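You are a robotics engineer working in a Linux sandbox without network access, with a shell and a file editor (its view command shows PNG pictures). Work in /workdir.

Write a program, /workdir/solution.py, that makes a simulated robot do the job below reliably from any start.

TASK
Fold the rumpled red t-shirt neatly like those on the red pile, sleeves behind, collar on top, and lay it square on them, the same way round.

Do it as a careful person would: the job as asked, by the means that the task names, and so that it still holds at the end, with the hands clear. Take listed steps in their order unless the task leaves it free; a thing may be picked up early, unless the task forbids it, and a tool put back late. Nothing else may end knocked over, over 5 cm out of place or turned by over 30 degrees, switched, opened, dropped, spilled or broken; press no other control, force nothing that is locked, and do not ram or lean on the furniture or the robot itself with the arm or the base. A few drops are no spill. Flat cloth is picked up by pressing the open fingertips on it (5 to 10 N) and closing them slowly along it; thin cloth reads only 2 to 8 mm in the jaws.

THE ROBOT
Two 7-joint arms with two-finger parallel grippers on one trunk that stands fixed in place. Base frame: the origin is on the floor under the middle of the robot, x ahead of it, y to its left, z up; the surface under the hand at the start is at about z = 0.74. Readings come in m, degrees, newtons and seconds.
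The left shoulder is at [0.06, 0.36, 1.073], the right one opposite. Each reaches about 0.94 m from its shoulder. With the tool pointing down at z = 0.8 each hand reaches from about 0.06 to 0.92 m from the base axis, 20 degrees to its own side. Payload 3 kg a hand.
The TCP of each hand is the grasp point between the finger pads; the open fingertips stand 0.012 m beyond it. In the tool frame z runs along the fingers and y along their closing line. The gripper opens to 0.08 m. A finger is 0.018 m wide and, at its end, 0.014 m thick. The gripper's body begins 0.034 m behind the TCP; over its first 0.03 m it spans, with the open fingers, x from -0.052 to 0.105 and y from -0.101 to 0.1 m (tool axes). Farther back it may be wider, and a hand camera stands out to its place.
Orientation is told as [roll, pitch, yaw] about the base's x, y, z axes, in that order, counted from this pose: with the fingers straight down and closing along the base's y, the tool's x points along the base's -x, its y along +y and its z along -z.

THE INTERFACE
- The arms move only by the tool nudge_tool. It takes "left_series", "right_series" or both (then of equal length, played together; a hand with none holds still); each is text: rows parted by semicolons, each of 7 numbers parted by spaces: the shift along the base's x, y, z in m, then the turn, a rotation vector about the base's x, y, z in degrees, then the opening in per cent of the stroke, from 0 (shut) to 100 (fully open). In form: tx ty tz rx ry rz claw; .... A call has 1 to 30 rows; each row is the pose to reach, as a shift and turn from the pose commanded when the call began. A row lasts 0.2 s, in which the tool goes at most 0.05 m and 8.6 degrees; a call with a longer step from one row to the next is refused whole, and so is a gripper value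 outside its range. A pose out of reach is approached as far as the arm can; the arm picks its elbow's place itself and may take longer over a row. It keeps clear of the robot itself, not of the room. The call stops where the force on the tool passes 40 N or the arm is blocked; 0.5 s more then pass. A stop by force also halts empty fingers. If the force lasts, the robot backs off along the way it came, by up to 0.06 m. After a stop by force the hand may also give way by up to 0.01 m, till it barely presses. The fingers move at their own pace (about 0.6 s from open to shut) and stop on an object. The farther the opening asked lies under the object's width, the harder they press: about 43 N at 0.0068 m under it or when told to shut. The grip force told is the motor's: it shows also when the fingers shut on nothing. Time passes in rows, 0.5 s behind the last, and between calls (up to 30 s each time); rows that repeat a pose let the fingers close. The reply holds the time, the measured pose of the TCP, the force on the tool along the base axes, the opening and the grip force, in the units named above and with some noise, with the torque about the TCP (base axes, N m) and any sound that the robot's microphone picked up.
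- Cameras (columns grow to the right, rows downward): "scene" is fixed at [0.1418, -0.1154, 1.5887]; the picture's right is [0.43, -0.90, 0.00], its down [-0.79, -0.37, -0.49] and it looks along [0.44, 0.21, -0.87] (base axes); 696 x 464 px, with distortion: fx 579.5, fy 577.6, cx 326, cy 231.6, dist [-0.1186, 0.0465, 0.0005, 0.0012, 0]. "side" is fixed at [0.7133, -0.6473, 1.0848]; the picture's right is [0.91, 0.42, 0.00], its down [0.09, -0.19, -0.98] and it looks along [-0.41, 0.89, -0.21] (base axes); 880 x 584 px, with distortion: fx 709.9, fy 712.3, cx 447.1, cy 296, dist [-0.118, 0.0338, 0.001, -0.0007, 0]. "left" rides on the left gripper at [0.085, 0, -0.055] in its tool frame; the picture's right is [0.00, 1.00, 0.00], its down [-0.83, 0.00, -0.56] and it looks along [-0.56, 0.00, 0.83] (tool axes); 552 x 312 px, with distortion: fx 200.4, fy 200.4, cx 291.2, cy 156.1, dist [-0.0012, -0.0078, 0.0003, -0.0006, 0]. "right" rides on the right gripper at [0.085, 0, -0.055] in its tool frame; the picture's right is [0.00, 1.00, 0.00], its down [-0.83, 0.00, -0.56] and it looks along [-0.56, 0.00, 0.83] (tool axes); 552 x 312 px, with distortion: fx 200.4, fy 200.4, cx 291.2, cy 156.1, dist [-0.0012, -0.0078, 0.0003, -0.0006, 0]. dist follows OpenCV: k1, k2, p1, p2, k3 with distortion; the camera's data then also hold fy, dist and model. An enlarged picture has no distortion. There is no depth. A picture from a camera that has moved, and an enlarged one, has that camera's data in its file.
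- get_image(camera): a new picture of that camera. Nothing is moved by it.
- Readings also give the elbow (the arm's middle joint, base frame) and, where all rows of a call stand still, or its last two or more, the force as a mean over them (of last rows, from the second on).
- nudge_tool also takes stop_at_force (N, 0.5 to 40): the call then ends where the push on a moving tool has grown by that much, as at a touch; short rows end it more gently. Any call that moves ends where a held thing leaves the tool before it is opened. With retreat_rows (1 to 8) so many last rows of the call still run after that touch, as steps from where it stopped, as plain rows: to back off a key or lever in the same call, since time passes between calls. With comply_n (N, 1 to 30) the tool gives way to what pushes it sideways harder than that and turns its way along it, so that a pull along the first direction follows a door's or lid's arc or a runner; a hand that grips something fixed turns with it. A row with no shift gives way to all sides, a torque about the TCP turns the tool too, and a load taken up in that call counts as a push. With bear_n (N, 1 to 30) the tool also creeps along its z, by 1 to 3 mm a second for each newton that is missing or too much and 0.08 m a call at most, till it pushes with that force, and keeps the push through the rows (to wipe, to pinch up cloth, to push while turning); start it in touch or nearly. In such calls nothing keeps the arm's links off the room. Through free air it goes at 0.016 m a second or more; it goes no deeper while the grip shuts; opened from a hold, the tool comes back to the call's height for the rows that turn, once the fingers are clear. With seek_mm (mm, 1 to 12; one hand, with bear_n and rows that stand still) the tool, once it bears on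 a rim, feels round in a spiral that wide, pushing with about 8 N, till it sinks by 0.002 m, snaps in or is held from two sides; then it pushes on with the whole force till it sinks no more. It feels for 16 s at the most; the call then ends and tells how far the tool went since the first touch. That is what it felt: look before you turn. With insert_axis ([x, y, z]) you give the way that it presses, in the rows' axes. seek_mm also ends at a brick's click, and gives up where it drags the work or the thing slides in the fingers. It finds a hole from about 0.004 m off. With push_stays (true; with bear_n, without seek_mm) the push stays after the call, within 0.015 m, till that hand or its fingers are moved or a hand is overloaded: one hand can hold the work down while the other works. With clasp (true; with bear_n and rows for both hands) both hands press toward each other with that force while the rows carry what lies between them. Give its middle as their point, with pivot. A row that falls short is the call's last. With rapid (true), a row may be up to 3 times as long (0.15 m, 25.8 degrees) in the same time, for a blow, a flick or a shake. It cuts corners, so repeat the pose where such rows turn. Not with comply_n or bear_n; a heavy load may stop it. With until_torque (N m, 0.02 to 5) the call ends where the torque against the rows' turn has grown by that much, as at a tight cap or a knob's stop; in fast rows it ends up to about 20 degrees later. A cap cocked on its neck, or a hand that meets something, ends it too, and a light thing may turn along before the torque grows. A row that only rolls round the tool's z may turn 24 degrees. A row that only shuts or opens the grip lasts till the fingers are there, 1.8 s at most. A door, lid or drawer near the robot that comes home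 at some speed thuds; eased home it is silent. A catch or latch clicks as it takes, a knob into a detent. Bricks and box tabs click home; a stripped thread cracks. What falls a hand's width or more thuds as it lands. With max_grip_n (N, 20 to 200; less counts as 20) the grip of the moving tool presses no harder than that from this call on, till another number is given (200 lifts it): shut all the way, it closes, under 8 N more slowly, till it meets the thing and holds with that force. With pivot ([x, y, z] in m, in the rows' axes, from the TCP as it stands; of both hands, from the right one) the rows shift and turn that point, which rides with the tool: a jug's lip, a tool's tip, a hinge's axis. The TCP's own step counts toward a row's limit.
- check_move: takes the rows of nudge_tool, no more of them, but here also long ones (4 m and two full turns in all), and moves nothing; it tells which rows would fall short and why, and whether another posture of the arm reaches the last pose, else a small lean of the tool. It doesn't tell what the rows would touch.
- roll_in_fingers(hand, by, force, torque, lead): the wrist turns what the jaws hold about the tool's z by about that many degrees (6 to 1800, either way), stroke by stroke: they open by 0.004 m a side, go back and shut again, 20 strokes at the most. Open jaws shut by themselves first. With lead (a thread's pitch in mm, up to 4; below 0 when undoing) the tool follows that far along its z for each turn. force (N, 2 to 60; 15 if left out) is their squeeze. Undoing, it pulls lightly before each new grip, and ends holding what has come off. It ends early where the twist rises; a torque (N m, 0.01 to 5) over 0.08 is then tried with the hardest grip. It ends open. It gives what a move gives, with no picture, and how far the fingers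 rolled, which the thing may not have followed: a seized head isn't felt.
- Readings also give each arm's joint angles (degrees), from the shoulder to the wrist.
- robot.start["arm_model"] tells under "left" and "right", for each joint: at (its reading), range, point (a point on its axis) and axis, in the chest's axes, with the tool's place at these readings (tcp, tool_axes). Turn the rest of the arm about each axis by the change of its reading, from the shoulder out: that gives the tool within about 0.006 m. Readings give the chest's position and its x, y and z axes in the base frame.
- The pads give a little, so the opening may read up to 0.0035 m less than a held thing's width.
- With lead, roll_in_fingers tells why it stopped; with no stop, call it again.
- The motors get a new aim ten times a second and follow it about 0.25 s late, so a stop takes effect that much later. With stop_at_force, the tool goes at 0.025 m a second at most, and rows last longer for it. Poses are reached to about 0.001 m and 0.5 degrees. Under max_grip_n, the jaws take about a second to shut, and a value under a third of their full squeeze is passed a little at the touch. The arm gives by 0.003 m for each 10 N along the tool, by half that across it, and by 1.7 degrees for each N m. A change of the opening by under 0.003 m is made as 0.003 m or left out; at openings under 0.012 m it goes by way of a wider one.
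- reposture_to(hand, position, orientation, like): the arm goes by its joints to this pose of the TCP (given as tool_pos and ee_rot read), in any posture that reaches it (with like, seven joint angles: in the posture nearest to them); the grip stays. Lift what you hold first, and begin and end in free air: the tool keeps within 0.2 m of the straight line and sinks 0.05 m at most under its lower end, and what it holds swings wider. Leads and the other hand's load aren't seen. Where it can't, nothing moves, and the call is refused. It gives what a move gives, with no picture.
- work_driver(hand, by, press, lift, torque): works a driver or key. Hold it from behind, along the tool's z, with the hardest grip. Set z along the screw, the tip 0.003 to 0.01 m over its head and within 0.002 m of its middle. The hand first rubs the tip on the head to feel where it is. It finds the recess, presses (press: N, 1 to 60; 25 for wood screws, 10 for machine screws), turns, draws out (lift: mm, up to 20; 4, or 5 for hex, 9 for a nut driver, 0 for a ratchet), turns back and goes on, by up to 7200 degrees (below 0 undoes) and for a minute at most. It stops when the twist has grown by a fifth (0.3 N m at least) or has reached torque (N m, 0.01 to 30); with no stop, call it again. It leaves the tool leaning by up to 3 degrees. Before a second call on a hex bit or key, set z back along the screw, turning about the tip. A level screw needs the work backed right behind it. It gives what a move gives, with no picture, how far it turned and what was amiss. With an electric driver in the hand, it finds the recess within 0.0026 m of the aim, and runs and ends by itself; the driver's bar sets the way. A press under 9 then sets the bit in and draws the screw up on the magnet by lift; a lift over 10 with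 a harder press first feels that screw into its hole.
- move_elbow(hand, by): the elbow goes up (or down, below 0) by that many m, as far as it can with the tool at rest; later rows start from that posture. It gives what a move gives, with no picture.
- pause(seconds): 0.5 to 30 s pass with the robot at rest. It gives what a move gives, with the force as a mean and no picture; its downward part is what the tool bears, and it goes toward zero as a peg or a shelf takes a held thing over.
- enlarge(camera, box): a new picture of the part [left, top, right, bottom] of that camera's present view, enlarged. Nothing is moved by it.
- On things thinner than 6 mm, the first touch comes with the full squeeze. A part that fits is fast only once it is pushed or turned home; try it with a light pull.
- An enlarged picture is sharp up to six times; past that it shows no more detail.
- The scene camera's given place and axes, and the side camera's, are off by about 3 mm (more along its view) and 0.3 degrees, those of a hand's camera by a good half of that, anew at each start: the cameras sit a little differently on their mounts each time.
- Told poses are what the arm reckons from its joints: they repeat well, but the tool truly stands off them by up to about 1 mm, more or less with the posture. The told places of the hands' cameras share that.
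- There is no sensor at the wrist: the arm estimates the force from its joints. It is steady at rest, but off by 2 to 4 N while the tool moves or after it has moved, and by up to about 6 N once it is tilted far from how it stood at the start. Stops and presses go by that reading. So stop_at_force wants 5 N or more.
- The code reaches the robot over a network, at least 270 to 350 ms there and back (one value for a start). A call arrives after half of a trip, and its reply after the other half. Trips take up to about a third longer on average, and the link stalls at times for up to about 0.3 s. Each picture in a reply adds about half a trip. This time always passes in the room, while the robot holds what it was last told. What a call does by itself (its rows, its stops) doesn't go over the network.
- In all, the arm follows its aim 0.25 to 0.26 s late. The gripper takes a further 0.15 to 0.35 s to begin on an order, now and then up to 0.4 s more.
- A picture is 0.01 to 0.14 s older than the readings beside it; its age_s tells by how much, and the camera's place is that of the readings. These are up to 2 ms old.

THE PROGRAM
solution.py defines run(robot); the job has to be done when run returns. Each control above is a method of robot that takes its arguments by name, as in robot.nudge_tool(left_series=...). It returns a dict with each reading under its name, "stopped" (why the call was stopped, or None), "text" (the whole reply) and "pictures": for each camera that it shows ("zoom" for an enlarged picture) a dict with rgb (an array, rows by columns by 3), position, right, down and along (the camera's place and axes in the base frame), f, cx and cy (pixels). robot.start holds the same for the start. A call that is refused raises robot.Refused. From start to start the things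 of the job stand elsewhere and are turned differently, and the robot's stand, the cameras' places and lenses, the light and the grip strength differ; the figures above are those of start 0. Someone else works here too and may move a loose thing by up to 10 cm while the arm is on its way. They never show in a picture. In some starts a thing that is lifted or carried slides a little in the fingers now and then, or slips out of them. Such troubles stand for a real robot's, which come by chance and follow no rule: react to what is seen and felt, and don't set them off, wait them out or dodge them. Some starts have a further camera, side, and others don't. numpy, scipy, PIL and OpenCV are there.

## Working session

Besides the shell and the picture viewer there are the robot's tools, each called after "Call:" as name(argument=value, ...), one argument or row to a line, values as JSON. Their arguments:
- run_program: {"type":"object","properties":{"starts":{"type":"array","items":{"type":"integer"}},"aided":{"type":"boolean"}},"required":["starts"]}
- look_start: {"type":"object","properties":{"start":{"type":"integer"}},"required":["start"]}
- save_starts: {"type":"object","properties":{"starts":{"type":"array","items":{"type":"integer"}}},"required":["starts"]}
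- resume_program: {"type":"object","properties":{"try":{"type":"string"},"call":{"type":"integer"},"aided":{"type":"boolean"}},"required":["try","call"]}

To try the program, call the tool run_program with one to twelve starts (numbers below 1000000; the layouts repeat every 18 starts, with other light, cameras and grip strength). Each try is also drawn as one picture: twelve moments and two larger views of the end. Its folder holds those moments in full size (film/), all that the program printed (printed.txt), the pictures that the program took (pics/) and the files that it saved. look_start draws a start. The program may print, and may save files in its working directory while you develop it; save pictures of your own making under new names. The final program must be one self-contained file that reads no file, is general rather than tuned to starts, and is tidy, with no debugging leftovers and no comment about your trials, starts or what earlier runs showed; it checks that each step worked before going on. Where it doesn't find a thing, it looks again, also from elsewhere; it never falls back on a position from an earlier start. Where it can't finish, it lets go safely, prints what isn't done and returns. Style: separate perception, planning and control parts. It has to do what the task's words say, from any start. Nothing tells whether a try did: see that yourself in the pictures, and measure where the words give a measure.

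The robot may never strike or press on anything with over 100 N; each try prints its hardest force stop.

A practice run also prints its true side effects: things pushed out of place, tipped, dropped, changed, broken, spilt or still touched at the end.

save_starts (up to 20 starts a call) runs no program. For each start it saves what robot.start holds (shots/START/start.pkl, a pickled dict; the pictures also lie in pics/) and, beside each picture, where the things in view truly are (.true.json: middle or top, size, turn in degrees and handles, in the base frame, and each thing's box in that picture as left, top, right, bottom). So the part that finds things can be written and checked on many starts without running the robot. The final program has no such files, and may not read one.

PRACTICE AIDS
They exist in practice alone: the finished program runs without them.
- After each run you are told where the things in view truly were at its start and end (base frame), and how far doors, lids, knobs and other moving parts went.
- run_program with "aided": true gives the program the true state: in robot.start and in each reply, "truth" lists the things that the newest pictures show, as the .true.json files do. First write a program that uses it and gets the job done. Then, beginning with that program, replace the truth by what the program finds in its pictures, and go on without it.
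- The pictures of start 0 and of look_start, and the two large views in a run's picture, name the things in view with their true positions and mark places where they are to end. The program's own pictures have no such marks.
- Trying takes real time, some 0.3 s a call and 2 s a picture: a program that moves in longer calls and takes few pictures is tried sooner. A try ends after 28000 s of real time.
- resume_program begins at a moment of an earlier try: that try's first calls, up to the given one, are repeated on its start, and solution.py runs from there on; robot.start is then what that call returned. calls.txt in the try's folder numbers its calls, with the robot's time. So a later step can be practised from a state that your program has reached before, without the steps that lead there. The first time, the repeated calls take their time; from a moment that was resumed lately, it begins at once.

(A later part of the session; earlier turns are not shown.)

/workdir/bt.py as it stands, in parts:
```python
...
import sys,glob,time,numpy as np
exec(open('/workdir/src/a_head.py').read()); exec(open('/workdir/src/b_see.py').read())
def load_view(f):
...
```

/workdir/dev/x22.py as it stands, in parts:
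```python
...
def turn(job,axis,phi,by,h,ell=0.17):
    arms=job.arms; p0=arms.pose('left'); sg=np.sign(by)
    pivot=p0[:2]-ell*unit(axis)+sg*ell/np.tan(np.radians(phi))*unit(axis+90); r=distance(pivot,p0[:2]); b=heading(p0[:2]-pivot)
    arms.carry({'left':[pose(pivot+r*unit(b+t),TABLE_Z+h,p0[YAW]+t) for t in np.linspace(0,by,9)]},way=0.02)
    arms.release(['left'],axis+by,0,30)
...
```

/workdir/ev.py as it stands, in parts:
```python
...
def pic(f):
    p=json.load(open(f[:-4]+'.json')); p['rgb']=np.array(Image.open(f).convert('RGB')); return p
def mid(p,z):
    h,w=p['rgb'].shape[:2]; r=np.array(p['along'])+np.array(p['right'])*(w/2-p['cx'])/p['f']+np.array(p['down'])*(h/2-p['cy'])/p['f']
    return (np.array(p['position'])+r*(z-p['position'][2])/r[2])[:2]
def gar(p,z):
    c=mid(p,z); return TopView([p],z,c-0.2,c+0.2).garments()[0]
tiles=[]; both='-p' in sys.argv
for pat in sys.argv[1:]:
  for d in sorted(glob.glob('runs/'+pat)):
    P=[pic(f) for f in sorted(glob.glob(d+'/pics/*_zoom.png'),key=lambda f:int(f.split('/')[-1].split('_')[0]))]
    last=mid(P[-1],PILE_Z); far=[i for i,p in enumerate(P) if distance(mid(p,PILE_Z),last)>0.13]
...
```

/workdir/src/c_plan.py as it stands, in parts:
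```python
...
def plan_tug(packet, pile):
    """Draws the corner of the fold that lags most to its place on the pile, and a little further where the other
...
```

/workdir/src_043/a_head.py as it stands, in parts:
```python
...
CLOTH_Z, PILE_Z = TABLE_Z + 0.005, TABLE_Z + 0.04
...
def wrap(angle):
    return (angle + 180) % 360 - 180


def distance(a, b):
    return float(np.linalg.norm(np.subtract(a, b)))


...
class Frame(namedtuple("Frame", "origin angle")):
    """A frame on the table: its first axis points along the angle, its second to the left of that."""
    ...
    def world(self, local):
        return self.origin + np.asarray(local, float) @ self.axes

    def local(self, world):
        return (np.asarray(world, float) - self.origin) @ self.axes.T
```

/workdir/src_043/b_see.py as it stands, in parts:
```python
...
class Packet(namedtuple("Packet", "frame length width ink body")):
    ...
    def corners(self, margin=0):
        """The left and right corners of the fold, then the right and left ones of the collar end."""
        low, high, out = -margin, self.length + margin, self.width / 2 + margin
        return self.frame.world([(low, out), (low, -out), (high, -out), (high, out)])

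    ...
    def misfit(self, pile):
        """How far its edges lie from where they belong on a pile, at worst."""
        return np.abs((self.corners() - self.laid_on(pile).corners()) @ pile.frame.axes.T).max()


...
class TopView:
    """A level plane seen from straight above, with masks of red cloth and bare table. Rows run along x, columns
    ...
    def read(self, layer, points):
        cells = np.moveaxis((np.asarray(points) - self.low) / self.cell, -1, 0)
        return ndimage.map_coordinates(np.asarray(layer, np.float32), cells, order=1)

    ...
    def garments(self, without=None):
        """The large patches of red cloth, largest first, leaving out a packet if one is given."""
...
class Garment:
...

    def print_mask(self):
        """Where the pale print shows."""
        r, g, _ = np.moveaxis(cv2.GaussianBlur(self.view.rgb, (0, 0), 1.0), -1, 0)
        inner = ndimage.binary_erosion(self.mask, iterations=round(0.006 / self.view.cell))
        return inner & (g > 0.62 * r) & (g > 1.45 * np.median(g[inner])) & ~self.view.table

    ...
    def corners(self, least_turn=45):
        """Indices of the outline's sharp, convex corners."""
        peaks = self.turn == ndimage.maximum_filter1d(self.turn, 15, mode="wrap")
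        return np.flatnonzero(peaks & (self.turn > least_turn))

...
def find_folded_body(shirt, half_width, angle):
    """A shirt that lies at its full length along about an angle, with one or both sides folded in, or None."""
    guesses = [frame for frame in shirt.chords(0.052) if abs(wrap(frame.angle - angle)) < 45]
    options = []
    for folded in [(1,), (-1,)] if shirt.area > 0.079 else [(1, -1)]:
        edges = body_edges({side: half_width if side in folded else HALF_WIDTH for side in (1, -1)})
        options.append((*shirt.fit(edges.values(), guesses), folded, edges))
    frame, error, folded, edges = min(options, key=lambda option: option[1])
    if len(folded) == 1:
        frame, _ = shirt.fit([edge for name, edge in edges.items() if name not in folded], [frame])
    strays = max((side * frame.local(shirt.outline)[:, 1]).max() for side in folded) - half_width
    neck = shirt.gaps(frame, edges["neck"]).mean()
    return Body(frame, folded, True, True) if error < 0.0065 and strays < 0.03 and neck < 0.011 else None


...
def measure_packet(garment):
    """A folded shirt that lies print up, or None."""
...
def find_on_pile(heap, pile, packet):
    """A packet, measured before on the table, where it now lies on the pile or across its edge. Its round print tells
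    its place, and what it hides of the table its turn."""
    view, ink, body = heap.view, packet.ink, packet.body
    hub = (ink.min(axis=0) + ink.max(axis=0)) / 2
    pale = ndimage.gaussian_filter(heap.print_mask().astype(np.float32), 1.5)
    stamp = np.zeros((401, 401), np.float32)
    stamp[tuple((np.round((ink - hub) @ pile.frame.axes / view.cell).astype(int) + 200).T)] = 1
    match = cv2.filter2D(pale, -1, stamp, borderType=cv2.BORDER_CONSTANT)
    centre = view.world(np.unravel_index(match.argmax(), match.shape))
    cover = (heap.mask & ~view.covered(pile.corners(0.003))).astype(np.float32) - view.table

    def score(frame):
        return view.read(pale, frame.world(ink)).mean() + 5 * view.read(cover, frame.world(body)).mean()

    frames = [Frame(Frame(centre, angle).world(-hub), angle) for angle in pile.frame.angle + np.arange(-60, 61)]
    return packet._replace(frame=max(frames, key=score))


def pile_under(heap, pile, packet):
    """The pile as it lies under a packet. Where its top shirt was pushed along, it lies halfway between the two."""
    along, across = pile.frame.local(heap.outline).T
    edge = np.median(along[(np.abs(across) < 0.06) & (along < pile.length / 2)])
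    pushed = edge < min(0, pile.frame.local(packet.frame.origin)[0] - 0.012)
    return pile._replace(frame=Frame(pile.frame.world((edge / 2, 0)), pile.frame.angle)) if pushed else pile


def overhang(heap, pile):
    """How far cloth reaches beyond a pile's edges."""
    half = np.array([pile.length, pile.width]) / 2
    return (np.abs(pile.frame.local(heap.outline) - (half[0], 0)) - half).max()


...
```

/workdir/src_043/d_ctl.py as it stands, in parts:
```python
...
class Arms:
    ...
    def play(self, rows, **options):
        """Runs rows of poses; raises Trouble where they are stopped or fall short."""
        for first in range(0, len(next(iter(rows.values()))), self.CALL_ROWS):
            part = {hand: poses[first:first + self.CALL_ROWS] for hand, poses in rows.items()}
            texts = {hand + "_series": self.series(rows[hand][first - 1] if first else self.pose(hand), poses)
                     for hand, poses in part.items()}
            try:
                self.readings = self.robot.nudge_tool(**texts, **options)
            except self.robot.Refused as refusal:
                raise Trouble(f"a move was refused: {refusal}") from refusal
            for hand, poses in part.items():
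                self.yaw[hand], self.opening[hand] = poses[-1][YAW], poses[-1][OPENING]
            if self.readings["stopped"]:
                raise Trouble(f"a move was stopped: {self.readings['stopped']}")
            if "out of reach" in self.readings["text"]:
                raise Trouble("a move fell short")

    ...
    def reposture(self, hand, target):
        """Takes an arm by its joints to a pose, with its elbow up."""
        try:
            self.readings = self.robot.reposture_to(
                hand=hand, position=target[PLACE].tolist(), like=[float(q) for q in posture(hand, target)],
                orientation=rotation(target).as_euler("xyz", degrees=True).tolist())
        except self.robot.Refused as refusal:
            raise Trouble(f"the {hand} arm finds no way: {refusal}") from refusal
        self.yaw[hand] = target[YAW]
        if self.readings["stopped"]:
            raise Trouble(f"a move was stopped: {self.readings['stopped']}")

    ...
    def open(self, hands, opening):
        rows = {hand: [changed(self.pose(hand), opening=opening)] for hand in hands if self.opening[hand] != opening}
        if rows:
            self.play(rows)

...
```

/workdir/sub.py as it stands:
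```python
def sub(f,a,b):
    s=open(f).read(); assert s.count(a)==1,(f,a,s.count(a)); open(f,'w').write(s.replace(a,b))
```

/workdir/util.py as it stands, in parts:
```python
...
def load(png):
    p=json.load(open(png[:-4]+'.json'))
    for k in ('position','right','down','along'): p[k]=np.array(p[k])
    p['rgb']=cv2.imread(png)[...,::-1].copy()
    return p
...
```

View /workdir/view/a.png

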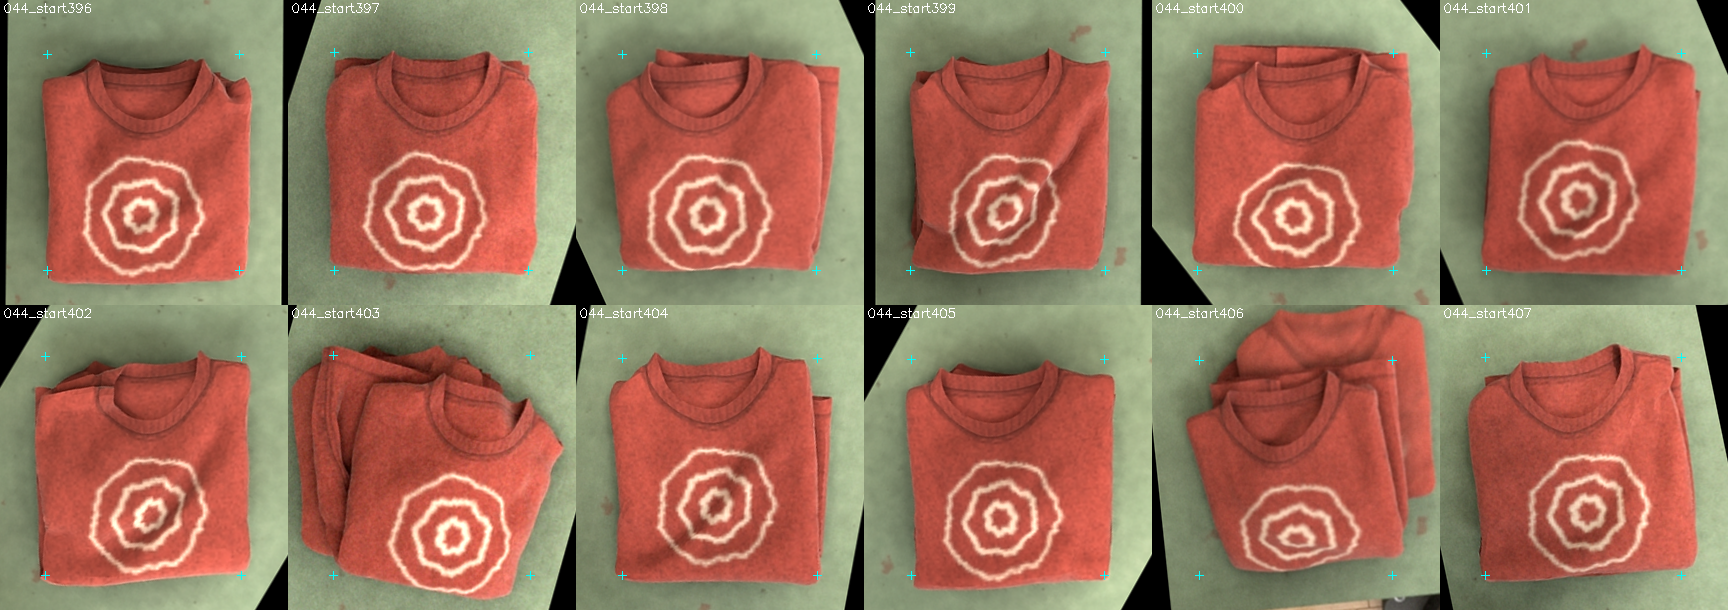

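```bash
cd /workdir && cat > sq.py <<'E'
# sq.py runs: packet, pile and every later look at the heap, in the pile's frame -> view/a.png
exec(open('/workdir/ev.py').read().split("tiles=[]; both")[0])
def draw(g,F,box,t):
    S=800; a,b=np.meshgrid(np.arange(0.27,-0.07,-1/S),np.arange(0.16,-0.16,-1/S),indexing='ij'); w=F.world(np.stack([a,b],-1))
    rgb=g.view.rgb*(190/np.percentile(g.view.rgb[...,0],90)); c=((w-g.view.low)*1000).astype(np.float32)
    im=np.clip(cv2.remap(rgb,c[...,1],c[...,0],cv2.INTER_CUBIC),0,255).astype(np.uint8)
    for l,c in ((0,-1),(0,1),(box[0],1),(box[0],-1)): cv2.drawMarker(im,(int((0.16-c*box[1]/2)*S),int((0.27-l)*S)),(0,255,255),0,9)
    cv2.putText(im,t,(3,12),0,.42,(255,255,255)); return im
rows=[]
for pat in sys.argv[1:]:
  for d in sorted(glob.glob('runs/'+pat)):
    P=[pic(f) for f in sorted(glob.glob(d+'/pics/*_zoom.png'),key=lambda f:int(f.split('/')[-1].split('_')[0]))]
    last=mid(P[-1],PILE_Z); k=[i for i,p in enumerate(P) if distance(mid(p,PILE_Z),last)>0.13][-1]
    pk,pile=gar(P[k],CLOTH_Z),gar(P[k+1],PILE_Z-0.005); A,B=measure_packet(pk),measure_packet(pile)
    row=[draw(pk,A.frame,(B.length,B.width),d[5:]),draw(pile,B.frame,(B.length,B.width),'pile')]
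    for p in P[k+2:]:
        g=gar(p,PILE_Z+0.012); E=find_on_pile(g,B,A); im=draw(g,B.frame,(B.length,B.width),'ang %.0f mis %.0f'%(wrap(E.frame.angle-B.frame.angle),E.misfit(B)*1e3))
        l=B.frame.local(E.corners()); cv2.polylines(im,[np.stack([(0.16-l[:,1])*800,(0.27-l[:,0])*800],1).astype(np.int32)],True,(255,255,0),1); row.append(im)
    rows.append(row)
n=max(map(len,rows))
cv2.imwrite('view/a.png',np.vstack([np.hstack(r+[r[0]*0]*(n-len(r))) for r in rows])[...,::-1])
E
python3 sq.py 044_start403 044_start406 044_start397; grep -v "get_image" runs/044_start406/calls.txt | tail -62 | tr '\n' ';' | sed 's/nudge_tool/n/g; s/reposture_to/rp/g'
```

```text
104 195.2 s enlarge;105 200.5 s rp;106 202.4 s n;108 204.6 s n;109 207.4 s n;110 214.3 s n;111 217.0 s n;112 219.7 s n;113 224.1 s rp;114 226.1 s n;118 228.3 s enlarge;119 231.2 s rp;120 232.8 s n;122 235.3 s n;123 237.7 s n;124 239.8 s n;125 242.6 s n;126 244.6 s rp;127 246.7 s n;131 248.9 s enlarge;132 252.8 s rp;133 254.2 s n;135 256.8 s n;136 258.0 s move_elbow;137 259.1 s move_elbow;138 260.7 s n;139 262.2 s n;140 264.2 s n;141 267.3 s rp;142 268.8 s n;146 271.1 s enlarge;147 275.3 s rp;148 276.8 s n;150 279.1 s n;151 281.0 s n;152 283.1 s n;153 284.4 s n;154 286.2 s n;155 288.3 s n;156 289.4 s n;157 291.3 s n;158 292.8 s n;159 295.0 s n;160 299.2 s rp;161 300.9 s n;165 303.1 s enlarge;166 307.3 s rp;167 309.0 s n;169 311.2 s n;170 313.1 s n;171 315.2 s n;172 316.2 s n;173 318.1 s n;174 320.2 s n;175 321.3 s n;176 323.1 s n;177 324.6 s n;178 326.3 s n;179 329.7 s rp;180 331.4 s n;184 333.7 s enlarge;185 336.0 s rp;
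```

View /workdir/view/a.png

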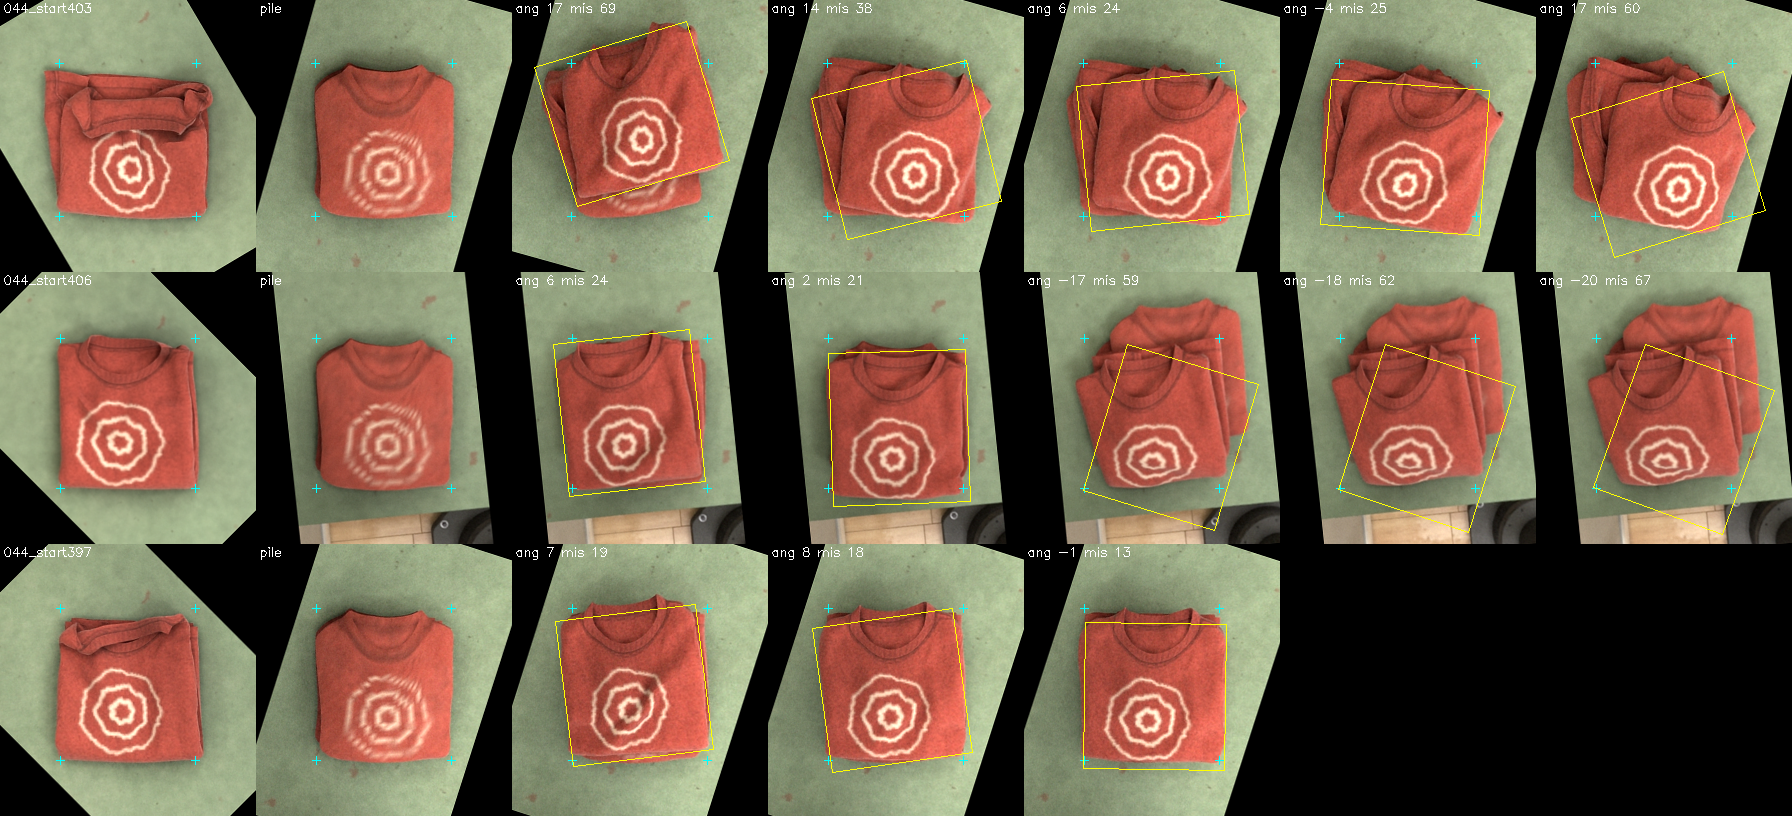

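```bash
cd /workdir && cat > rp.py <<'E'
# rp.py runs: the tugs that the planner makes of a run's heap pictures
exec(open('/workdir/ev.py').read().split("tiles=[]; both")[0]); exec(open('/workdir/src/c_plan.py').read())
for pat in sys.argv[1:]:
  for d in sorted(glob.glob('runs/'+pat)):
    P=[pic(f) for f in sorted(glob.glob(d+'/pics/*_zoom.png'),key=lambda f:int(f.split('/')[-1].split('_')[0]))]
    last=mid(P[-1],PILE_Z); k=[i for i,p in enumerate(P) if distance(mid(p,PILE_Z),last)>0.13][-1]
    pk,pile=gar(P[k],CLOTH_Z),gar(P[k+1],PILE_Z-0.005); A,B=measure_packet(pk),measure_packet(pile)
    for p in P[k+2:]:
        g=gar(p,PILE_Z+0.012); E=find_on_pile(g,B,A); U=pile_under(g,B,E); m=plan_tug(E,U)
        o='%s ang %3.0f mis %2.0f over %2.0f'%(d[5:],wrap(E.frame.angle-B.frame.angle),E.misfit(U)*1e3,overhang(g,U)*1e3)
        if m: q=m.pinches['left']; o+=' pinch %s z %.3f -> %s'%(np.round(B.frame.local(q[:2])*1e3),q[2],np.round(B.frame.local(m.paths['left'][-1][:2])*1e3))
        print(o)
E
python3 rp.py '044_*'; sed -n 95,150p runs/044_start403/calls.txt | tr '\n' ';' | sed 's/nudge_tool/n/g; s/reposture_to/rp/g; s/get_image/g/g'
```

```text
044_start396 ang  10 mis 25 over 18 pinch [ 19. -79.] z 0.807 -> [ 18. -79.]
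044_start396 ang  -2 mis 16 over 11
044_start397 ang   7 mis 19 over 17 pinch [ 23. -76.] z 0.807 -> [ 27. -76.]
044_start397 ang   8 mis 18 over 12 pinch [ 18. -80.] z 0.807 -> [ 23. -80.]
044_start397 ang  -1 mis 13 over  8
044_start398 ang -10 mis 23 over 19 pinch [29. 83.] z 0.807 -> [24. 83.]
044_start398 ang  -1 mis 11 over 18 pinch [  5. -63.] z 0.807 -> [ 23. -74.]
044_start399 ang   2 mis 17 over  3
044_start400 ang  -3 mis 19 over 24 pinch [25. 66.] z 0.807 -> [28. 76.]
044_start400 ang  -7 mis 16 over 16 pinch [21. 82.] z 0.807 -> [26. 82.]
044_start401 ang  -6 mis 19 over 15 pinch [11. 76.] z 0.807 -> [20. 76.]
044_start402 ang   3 mis 10 over  9
044_start403 ang  17 mis 69 over 50 pinch [ 76. -94.] z 0.807 -> [ 24. -94.]
044_start403 ang  14 mis 38 over 32 pinch [-15.  49.] z 0.767 -> [ 3. 87.]
044_start403 ang   6 mis 24 over 31 pinch [-7. 61.] z 0.807 -> [11. 86.]
044_start403 ang  -4 mis 25 over 32 pinch [-13. -75.] z 0.767 -> [  5. -85.]
044_start403 ang  17 mis 60 over 36 pinch [-37.  51.] z 0.767 -> [-19.  88.]
044_start404 ang   1 mis  3 over 12
044_start405 ang   7 mis 19 over 11 pinch [  9. -76.] z 0.807 -> [ 19. -76.]
044_start405 ang   4 mis 20 over 11
044_start406 ang   6 mis 24 over 21 pinch [ 17. -66.] z 0.807 -> [ 25. -70.]
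044_start406 ang   2 mis 21 over 13
044_start406 ang -17 mis 59 over 50 pinch [ 3. 68.] z 0.807 -> [ 0. 68.]
044_start406 ang -18 mis 62 over 53 pinch [ 4. 69.] z 0.807 -> [-1. 69.]
044_start406 ang -20 mis 67 over 52 pinch [ 6. 70.] z 0.807 -> [-3. 70.]
044_start407 ang   9 mis 19 over 15 pinch [ 20. -82.] z 0.807 -> [ 22. -82.]
95 203.7 s rp;96 206.4 s rp;97 207.8 s n;98 208.1 s g;99 208.7 s g;100 209.2 s g;101 210.0 s enlarge;102 213.8 s rp;103 216.7 s rp;104 218.1 s n;105 218.4 s g;106 220.3 s n;107 222.3 s n;108 224.7 s n;109 227.1 s n;110 230.4 s rp;111 233.6 s n;112 236.0 s n;113 238.9 s rp;114 242.2 s rp;115 244.1 s n;116 244.3 s g;117 244.9 s g;118 245.4 s g;119 246.2 s enlarge;120 250.1 s rp;121 252.7 s rp;122 254.5 s n;123 254.8 s g;124 256.6 s n;125 262.8 s n;126 267.1 s n;127 269.6 s n;128 273.3 s rp;129 275.9 s rp;130 277.5 s n;131 277.8 s g;132 278.4 s g;133 278.9 s g;134 279.6 s enlarge;135 283.4 s rp;136 286.6 s rp;137 288.4 s n;138 288.6 s g;139 289.2 s g;140 289.7 s g;141 290.2 s enlarge;142 297.4 s rp;143 298.8 s n;144 299.1 s g;145 300.8 s n;146 304.0 s n;147 310.8 s n;148 316.6 s n;149 319.0 s n;150 324.1 s rp;
```

View /workdir/runs/044_start403/film.png

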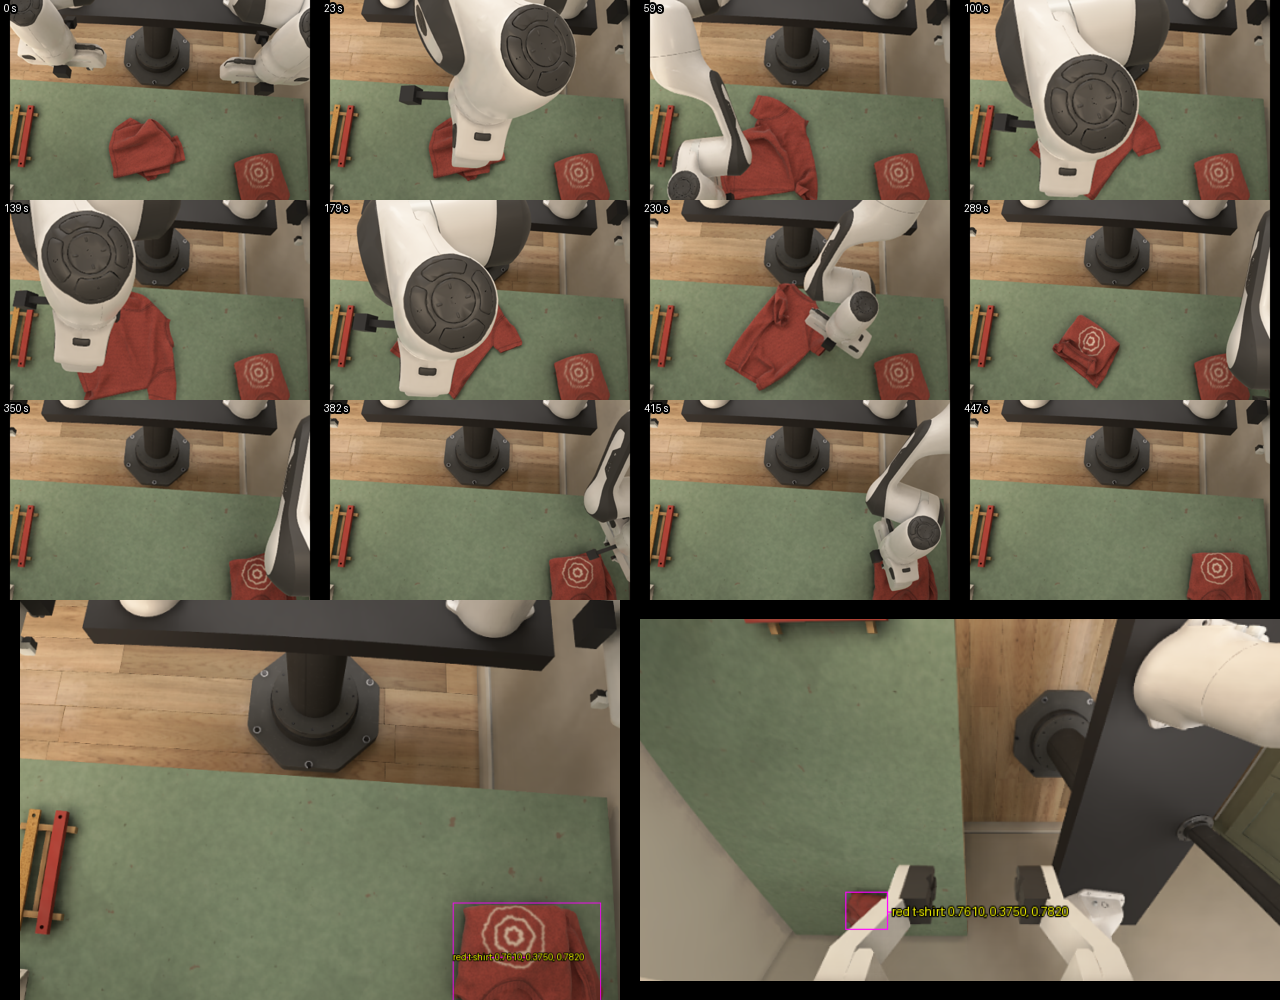

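```bash
cd /workdir && cat dry.py | head -70; python3 ev.py -p 044_start402 044_start399 044_start398 >/dev/null; python3 -c "
import cv2,numpy as np; im=cv2.imread('view/a.png'); w=im.shape[1]//6; t=[im[:,i*w:(i+1)*w] for i in range(6)]; im=np.vstack([np.hstack(t[0::2]),np.hstack(t[1::2])]); cv2.imwrite('view/a.png',cv2.resize(im,None,fx=1.5,fy=1.5,interpolation=cv2.INTER_CUBIC))"
```

```text
# dry.py run_dir [-old] : runs solution.py against the kinematic fake, with looks taken from saved views
import sys,os
A=sys.argv[1:]; sys.argv=['x']
exec(open('/workdir/fake.py').read().split("VERB=")[0]); VERB=False
import solution as S
n=int(A[0].split('start')[1])%18; r=Fake(n); PICS=pickle.load(open(f'shots/{n}/start.pkl','rb'))['pictures']; r.start['pictures']=PICS
_rd=r.read
def rd():
    x=_rd()
    for h in HANDS: x[h+'_wrist_force']=[0,0,0]
    return x
r.read=rd
F,pile,site=layout(n); views=sorted(glob.glob('/workdir/runs/'+A[0]+'/v*.npz'))
def G(f):
    z=np.load(f); v=S.TopView.__new__(S.TopView); v.low=z['low']; v.cell=0.001; v.rgb=z['rgb'].astype(np.float32); v.red=z['red']; v.table=z['table']; return max(v.garments(),key=lambda g:g.area)
if '-old' in A: views[:2]=views[1::-1]
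it=iter(views)
S.Arms.picture=lambda s,c:PICS[c]
def survey(s):
    s.site=S.Site(*site); s.pile_at=pile.frame.world((0.1,0)); s.shirt_at=F.origin; s.measure_pile()
def look(s): s.pictures_from(s.shirt_at,0.53); return G(next(it))
def lp(s,z): s.pictures_from(s.pile_at-(0,0.05),0.45); return G(next(it)),False
S.Job.survey=survey; S.Job.look=look; S.Job.look_at_pile=lp
os.makedirs('/tmp/dry',exist_ok=True); os.chdir('/tmp/dry'); open('log.txt','w')
S.run(r); os.system("grep -E '^> plan|EXC|Error|File' log.txt | cut -c1-110"); VERB=True; r.report('all')
```

View /workdir/view/a.png

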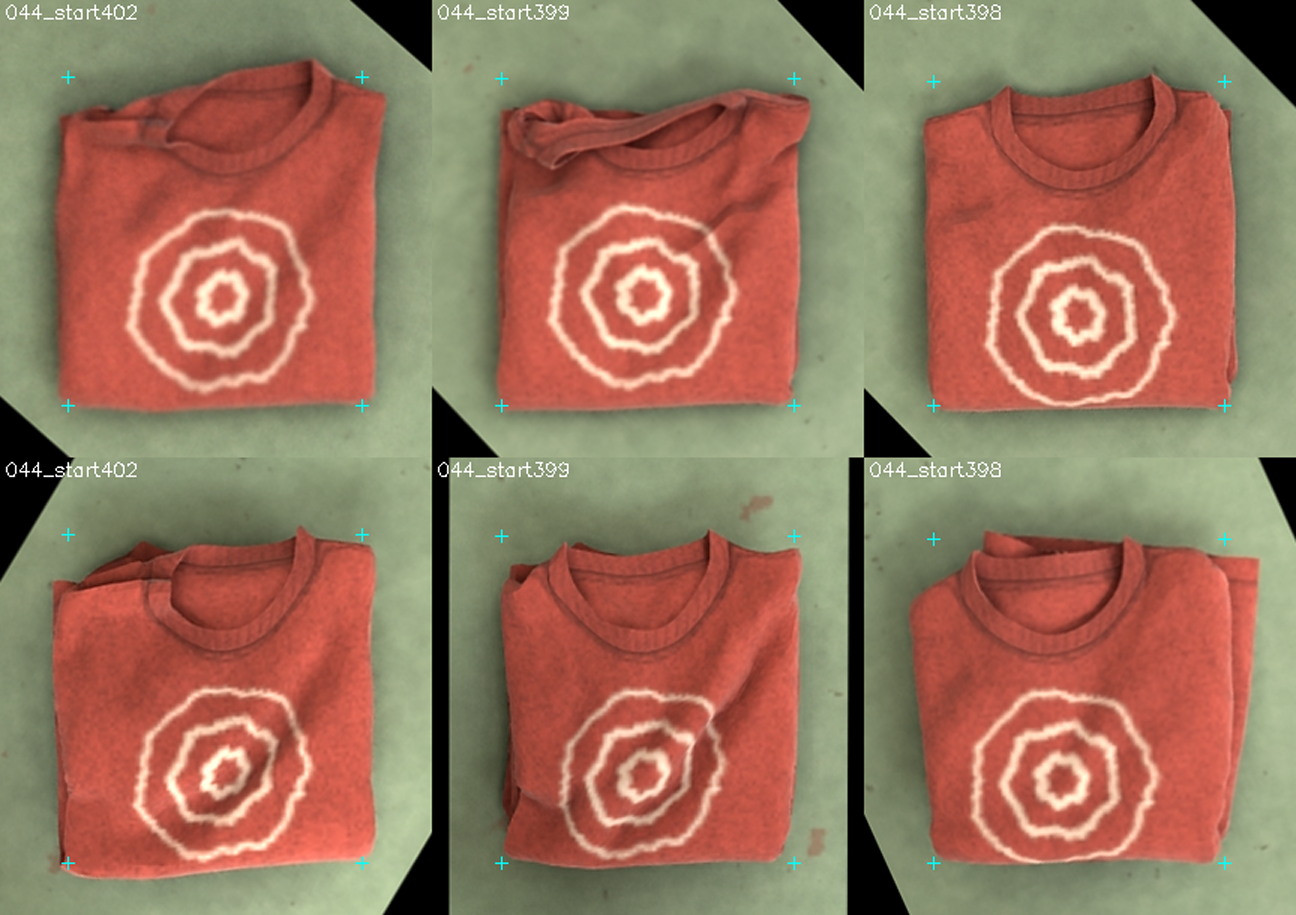

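```bash
cd /workdir && cat > heaps.py <<'E'
# collects (packet, pile, heap looks) of all runs with a transfer -> /tmp/heaps.pkl
import pickle
exec(open('/workdir/ev.py').read().split("tiles=[]; both")[0])
def V(p,z,c=None):
    c=mid(p,z); v=TopView([p],z,c-0.2,c+0.2); return dict(rgb=v.rgb.astype(np.float16),low=v.low,red=v.red,table=v.table)
try: out=pickle.load(open('/tmp/heaps.pkl','rb'))
except Exception: out={}
for pat in sys.argv[1:]:
  for d in sorted(glob.glob('runs/'+pat)):
    if d[5:] in out: continue
    P=[pic(f) for f in sorted(glob.glob(d+'/pics/*_zoom.png'),key=lambda f:int(f.split('/')[-1].split('_')[0]))]
    if len(P)<3: continue
    try:
        ks=[]
        for i,p in enumerate(P[:-2]):
            g=gar(p,CLOTH_Z)
            if g.area<0.045 and distance(g.centre,mid(P[i+1],PILE_Z))>0.2 and measure_packet(g) and distance(mid(P[i+2],PILE_Z),mid(P[i+1],PILE_Z))<0.13: ks.append(i)
        k=ks[-1]
        H=[p for p in P[k+2:] if distance(mid(p,PILE_Z),mid(P[k+1],PILE_Z))<0.13]
        out[d[5:]]=(V(P[k],CLOTH_Z),V(P[k+1],PILE_Z-0.005),[V(p,PILE_Z+0.012) for p in H])
    except Exception as e: print(d,repr(e))
pickle.dump(out,open('/tmp/heaps.pkl','wb')); print(len(out))
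E
python3 heaps.py '033_*' '034_*' '035_*' '036_*' '039_*' '043_*' '044_*'
cat > hl.py <<'E'
import pickle,sys,glob,fnmatch
for f in ('a_head','b_see','c_plan'): exec(open(f'/workdir/src/{f}.py').read())
HEAPS=pickle.load(open('/tmp/heaps.pkl','rb'))
def G(z):
    v=TopView.__new__(TopView); v.low=z['low']; v.cell=0.001; v.rgb=z['rgb'].astype(np.float32); v.red=z['red']; v.table=z['table']; return v.garments()[0]
def cases(pats):
    for n,(a,b,h) in HEAPS.items():
        if any(fnmatch.fnmatch(n,p) for p in pats):
            A,B=measure_packet(G(a)),measure_packet(G(b))
            if A and B: yield n,A,B,[G(x) for x in h],G(a)
E
cat > /tmp/t1.py <<'E'
exec(open('/workdir/hl.py').read())
for n,A,B,H,_ in cases(['*']):
    if len(H)<2 or len(H)>6: continue
    o='%s L%d '%(n,int(n[9:])%18)
    for g in H:
        l=B.frame.local(g.outline); E=find_on_pile(g,B,A)
        o+=' | a%3.0f L%3.0f R%3.0f F%3.0f T%3.0f'%(wrap(E.frame.angle-B.frame.angle),*(1e3*np.array([l[:,1].max()-B.width/2,-l[:,1].min()-B.width/2,-l[:,0].min(),l[:,0].max()-B.length])))
    print(o)
E
python3 /tmp/t1.py
```

```text
runs/035_start324 IndexError('list index out of range')
runs/035_start327 IndexError('list index out of range')
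82
034_start308 L2  | a  6 L 20 R  0 F -2 T 20 | a  0 L  2 R 10 F 10 T -3
034_start313 L7  | a 12 L 22 R  6 F  0 T 16 | a 11 L 21 R  6 F -0 T 16 | a  0 L 14 R 14 F  8 T  0
034_start315 L9  | a 11 L 24 R  6 F  4 T 14 | a -2 L 12 R 13 F  6 T  5
034_start323 L17  | a  7 L 19 R  6 F -2 T 23 | a  0 L  3 R 11 F  7 T  0
035_start326 L2  | a  8 L 26 R 11 F -2 T 29 | a 12 L 27 R 10 F -2 T 31 | a 14 L 27 R 10 F -0 T 32 | a 15 L 26 R 12 F  3 T 31
035_start333 L9  | a  6 L 19 R  1 F 16 T 12 | a  6 L 19 R  1 F 16 T 12
036_start349 L7  | a 11 L 28 R  3 F -0 T 32 | a  2 L 12 R  3 F -1 T 10
036_start351 L9  | a  6 L 11 R -3 F  2 T 13 | a -3 L  0 R 12 F  0 T  1
036_start355 L13  | a  6 L 26 R  4 F  5 T 24 | a  5 L 17 R  9 F  5 T  9
039_start371 L11  | a  2 L -2 R 41 F -2 T 43 | a  3 L 16 R  8 F -2 T  9
043_start385 L7  | a  9 L 25 R  5 F  1 T 15 | a  6 L 11 R 10 F  4 T  2
043_start386 L8  | a -6 L  3 R 14 F  0 T  4 | a -2 L  8 R  9 F  7 T -4
044_start396 L0  | a 10 L 18 R  4 F  6 T 11 | a -2 L  5 R  9 F 11 T -5
044_start397 L1  | a  7 L 15 R  1 F  3 T 17 | a  8 L 12 R  2 F  2 T  8 | a -1 L  8 R  7 F  2 T  0
044_start398 L2  | a-10 L  2 R 19 F -1 T  5 | a -1 L 14 R 18 F -0 T  4
044_start400 L4  | a -3 L -3 R 24 F -2 T  7 | a -7 L  5 R 16 F -3 T  7
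044_start403 L7  | a 17 L 37 R 17 F  1 T 50 | a 14 L 22 R 32 F  8 T  7 | a  6 L 21 R 31 F 11 T  4 | a -4 L 23 R 32 F 22 T  5 | a 17 L 36 R 27 F 19 T  8
044_start405 L9  | a  7 L 11 R  2 F  6 T  6 | a  4 L  4 R  8 F 11 T -2
044_start406 L10  | a  6 L 21 R -3 F  1 T 10 | a  2 L  4 R  5 F 13 T -3 | a-17 L 11 R 35 F -1 T 50 | a-18 L 11 R 36 F -4 T 53 | a-20 L 11 R 36 F -5 T 52
```

```bash
cd /workdir && python3 - <<'E'
exec(open('sub.py').read())
sub('src/b_see.py','''    def print_mask(self):''','''    def rear(self, frame):
        """Where the middle of its rear edge lies along a frame."""
        along, across = frame.local(self.outline).T
        middle = along[np.abs(across) < 0.06]
        return np.median(middle[middle < (middle.min() + middle.max()) / 2])

    def print_mask(self):''')
sub('src/b_see.py','''    """A packet, measured before on the table, where it now lies on the pile or across its edge. Its round print tells
    its place, and what it hides of the table its turn."""''','''    """A packet, measured before on the table, where it now lies on the pile or across its edge. Its round print tells
    its place, and what it hides of the table its turn. The print may have crept towards the fold, which can't lie
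    beyond the heap's outline."""''')
sub('src/b_see.py','''    def score(frame):
        return view.read(pale, frame.world(ink)).mean() + 5 * view.read(cover, frame.world(body)).mean()

    frames = [Frame(Frame(centre, angle).world(-hub), angle) for angle in pile.frame.angle + np.arange(-60, 61)]
    return packet._replace(frame=max(frames, key=score))
''','''    options = []
    for angle in pile.frame.angle + np.arange(-60, 61):
        frame = Frame(Frame(centre, angle).world(-hub), angle)
        crept = np.clip(heap.rear(frame), 0, 0.02)
        hidden = view.read(cover, frame.world(body)) * (body[:, 0] > crept)
        options.append((view.read(pale, frame.world(ink)).mean() + 5 * hidden.mean(), frame, crept))
    _, frame, crept = max(options, key=lambda option: option[0])
    return packet._replace(frame=Frame(frame.world((crept, 0)), frame.angle), length=packet.length - crept,
                           ink=ink - (crept, 0), body=body[body[:, 0] > crept] - (crept, 0))
''')
sub('src/b_see.py','''    along, across = pile.frame.local(heap.outline).T
    edge = np.median(along[(np.abs(across) < 0.06) & (along < pile.length / 2)])
''','''    edge = heap.rear(pile.frame)
''')
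E
cat > hv.py <<'E'
# hv.py [-1] pats: estimates over heap pictures -> view/a.png
exec(open('/workdir/hl.py').read())
def draw(g,B,E,t):
    S=780; F=B.frame; a,b=np.meshgrid(np.arange(0.235,-0.04,-1/S),np.arange(0.125,-0.125,-1/S),indexing='ij'); w=F.world(np.stack([a,b],-1))
    rgb=g.view.rgb*(190/np.percentile(g.view.rgb[...,0],90)); c=((w-g.view.low)*1000).astype(np.float32)
    im=np.clip(cv2.remap(rgb,c[...,1],c[...,0],cv2.INTER_CUBIC),0,255).astype(np.uint8)
    px=lambda l:np.stack([(0.125-l[:,1])*S,(0.235-l[:,0])*S],1).astype(np.int32)
    for p in px(F.local(B.corners())): cv2.drawMarker(im,tuple(map(int,p)),(0,255,255),0,7)
    for p in px(F.local(E.corners())): cv2.circle(im,tuple(map(int,p)),2,(255,255,0),-1)
    cv2.putText(im,t,(2,10),0,.38,(255,255,255)); return im
tiles=[]
for n,A,B,H,_ in cases([a for a in sys.argv[1:] if a[0]!='-']):
    for g in H[:1 if '-1' in sys.argv else 3]:
        E=find_on_pile(g,B,A); tiles.append(draw(g,B,E,'%s L%d a%.0f m%.0f o%.0f'%(n[9:],int(n[9:])%18,wrap(E.frame.angle-B.frame.angle),E.misfit(B)*1e3,overhang(g,B)*1e3)))
C=9; tiles+=[tiles[0]*0]*(-len(tiles)%C if len(tiles)>C else 0)
cv2.imwrite('view/a.png',np.vstack([np.hstack(tiles[i:i+C]) for i in range(0,len(tiles),C)])[...,::-1])
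E
python3 hv.py '043_*' '044_*'
```

```text
(no output)
```

View /workdir/view/a.png

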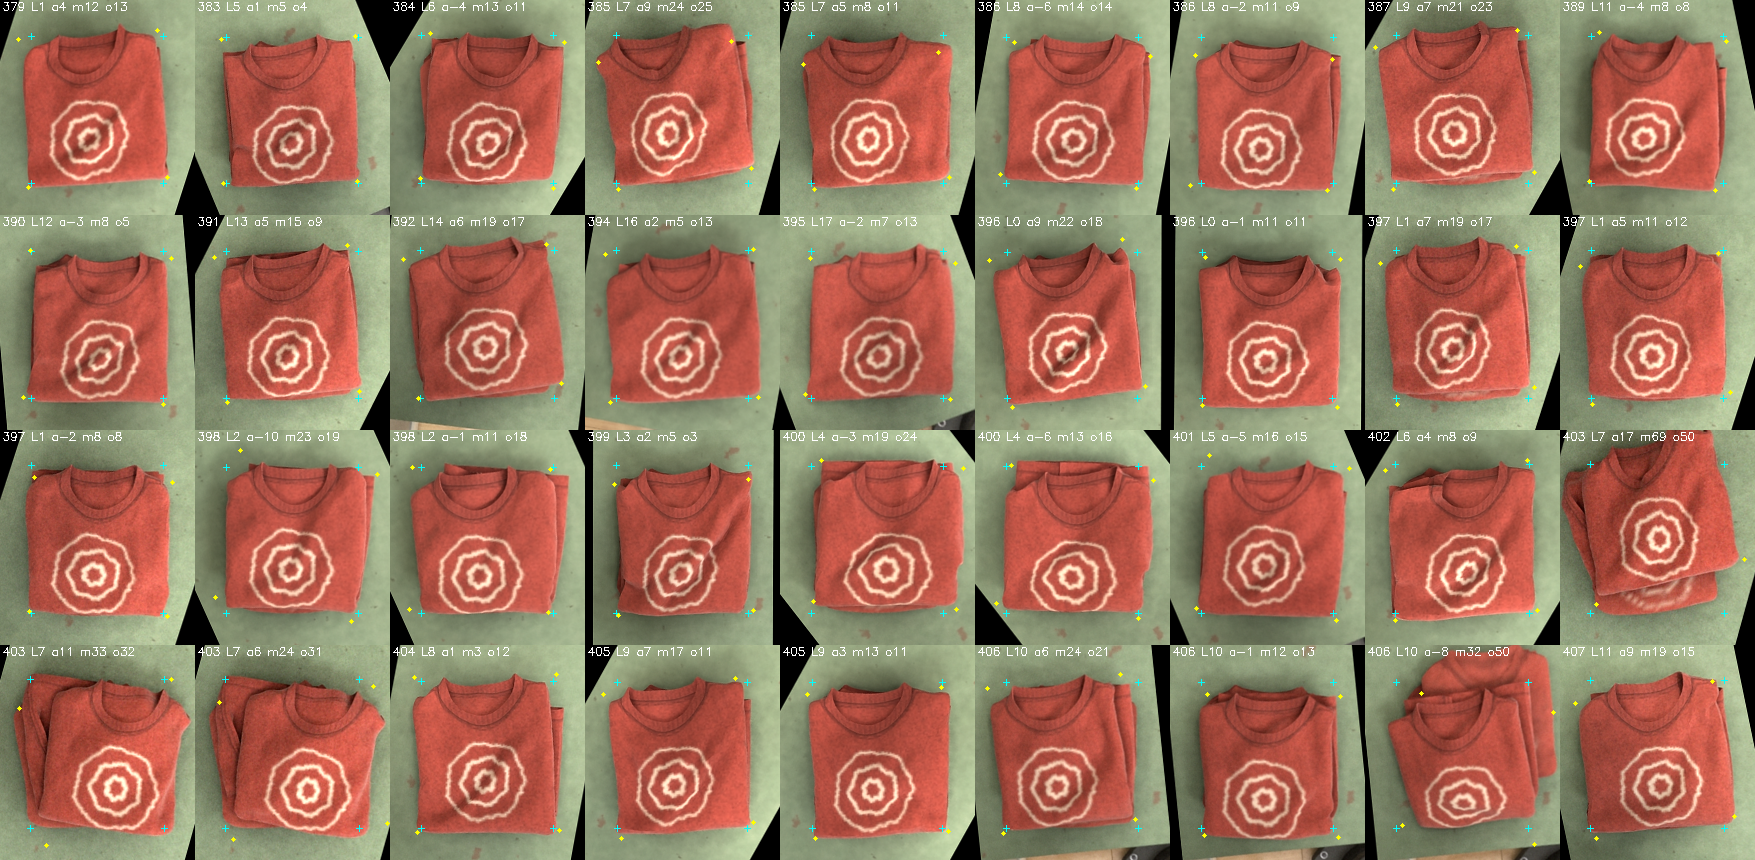

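```bash
cd /workdir && cat > /tmp/t2.py <<'E'
exec(open('/workdir/hl.py').read())
tiles=[]
for n,A,B,H,_ in cases(['043_*','044_*','039_start37*']):
    g=H[0]; S=1500; F=B.frame
    a,b=np.meshgrid(np.arange(0.075,-0.025,-1/S),np.arange(0.105,-0.105,-1/S),indexing='ij'); w=F.world(np.stack([a,b],-1))
    c=((w-g.view.low)*1000).astype(np.float32)
    rgb=g.view.rgb*(190/np.percentile(g.view.rgb[...,0],90))
    im=np.clip(cv2.remap(rgb,c[...,1],c[...,0],cv2.INTER_CUBIC),0,255)
    r=np.log(im[...,0]+5); d=ndimage.gaussian_filter(r,(1.5,4),order=(1,0))*1.5
    e=np.clip(128-d*2000,0,255)
    t=np.vstack([im,np.dstack([e]*3)]).astype(np.uint8); cv2.putText(t,n[9:],(2,10),0,.38,(255,255,255)); tiles.append(t)
tiles=[t for t in tiles][-24:]
C=6; tiles+=[tiles[0]*0]*(-len(tiles)%C)
cv2.imwrite('view/a.png',np.vstack([np.hstack(tiles[i:i+C]) for i in range(0,len(tiles),C)])[...,::-1])
E
python3 /tmp/t2.py
```

```text
(no output)
```

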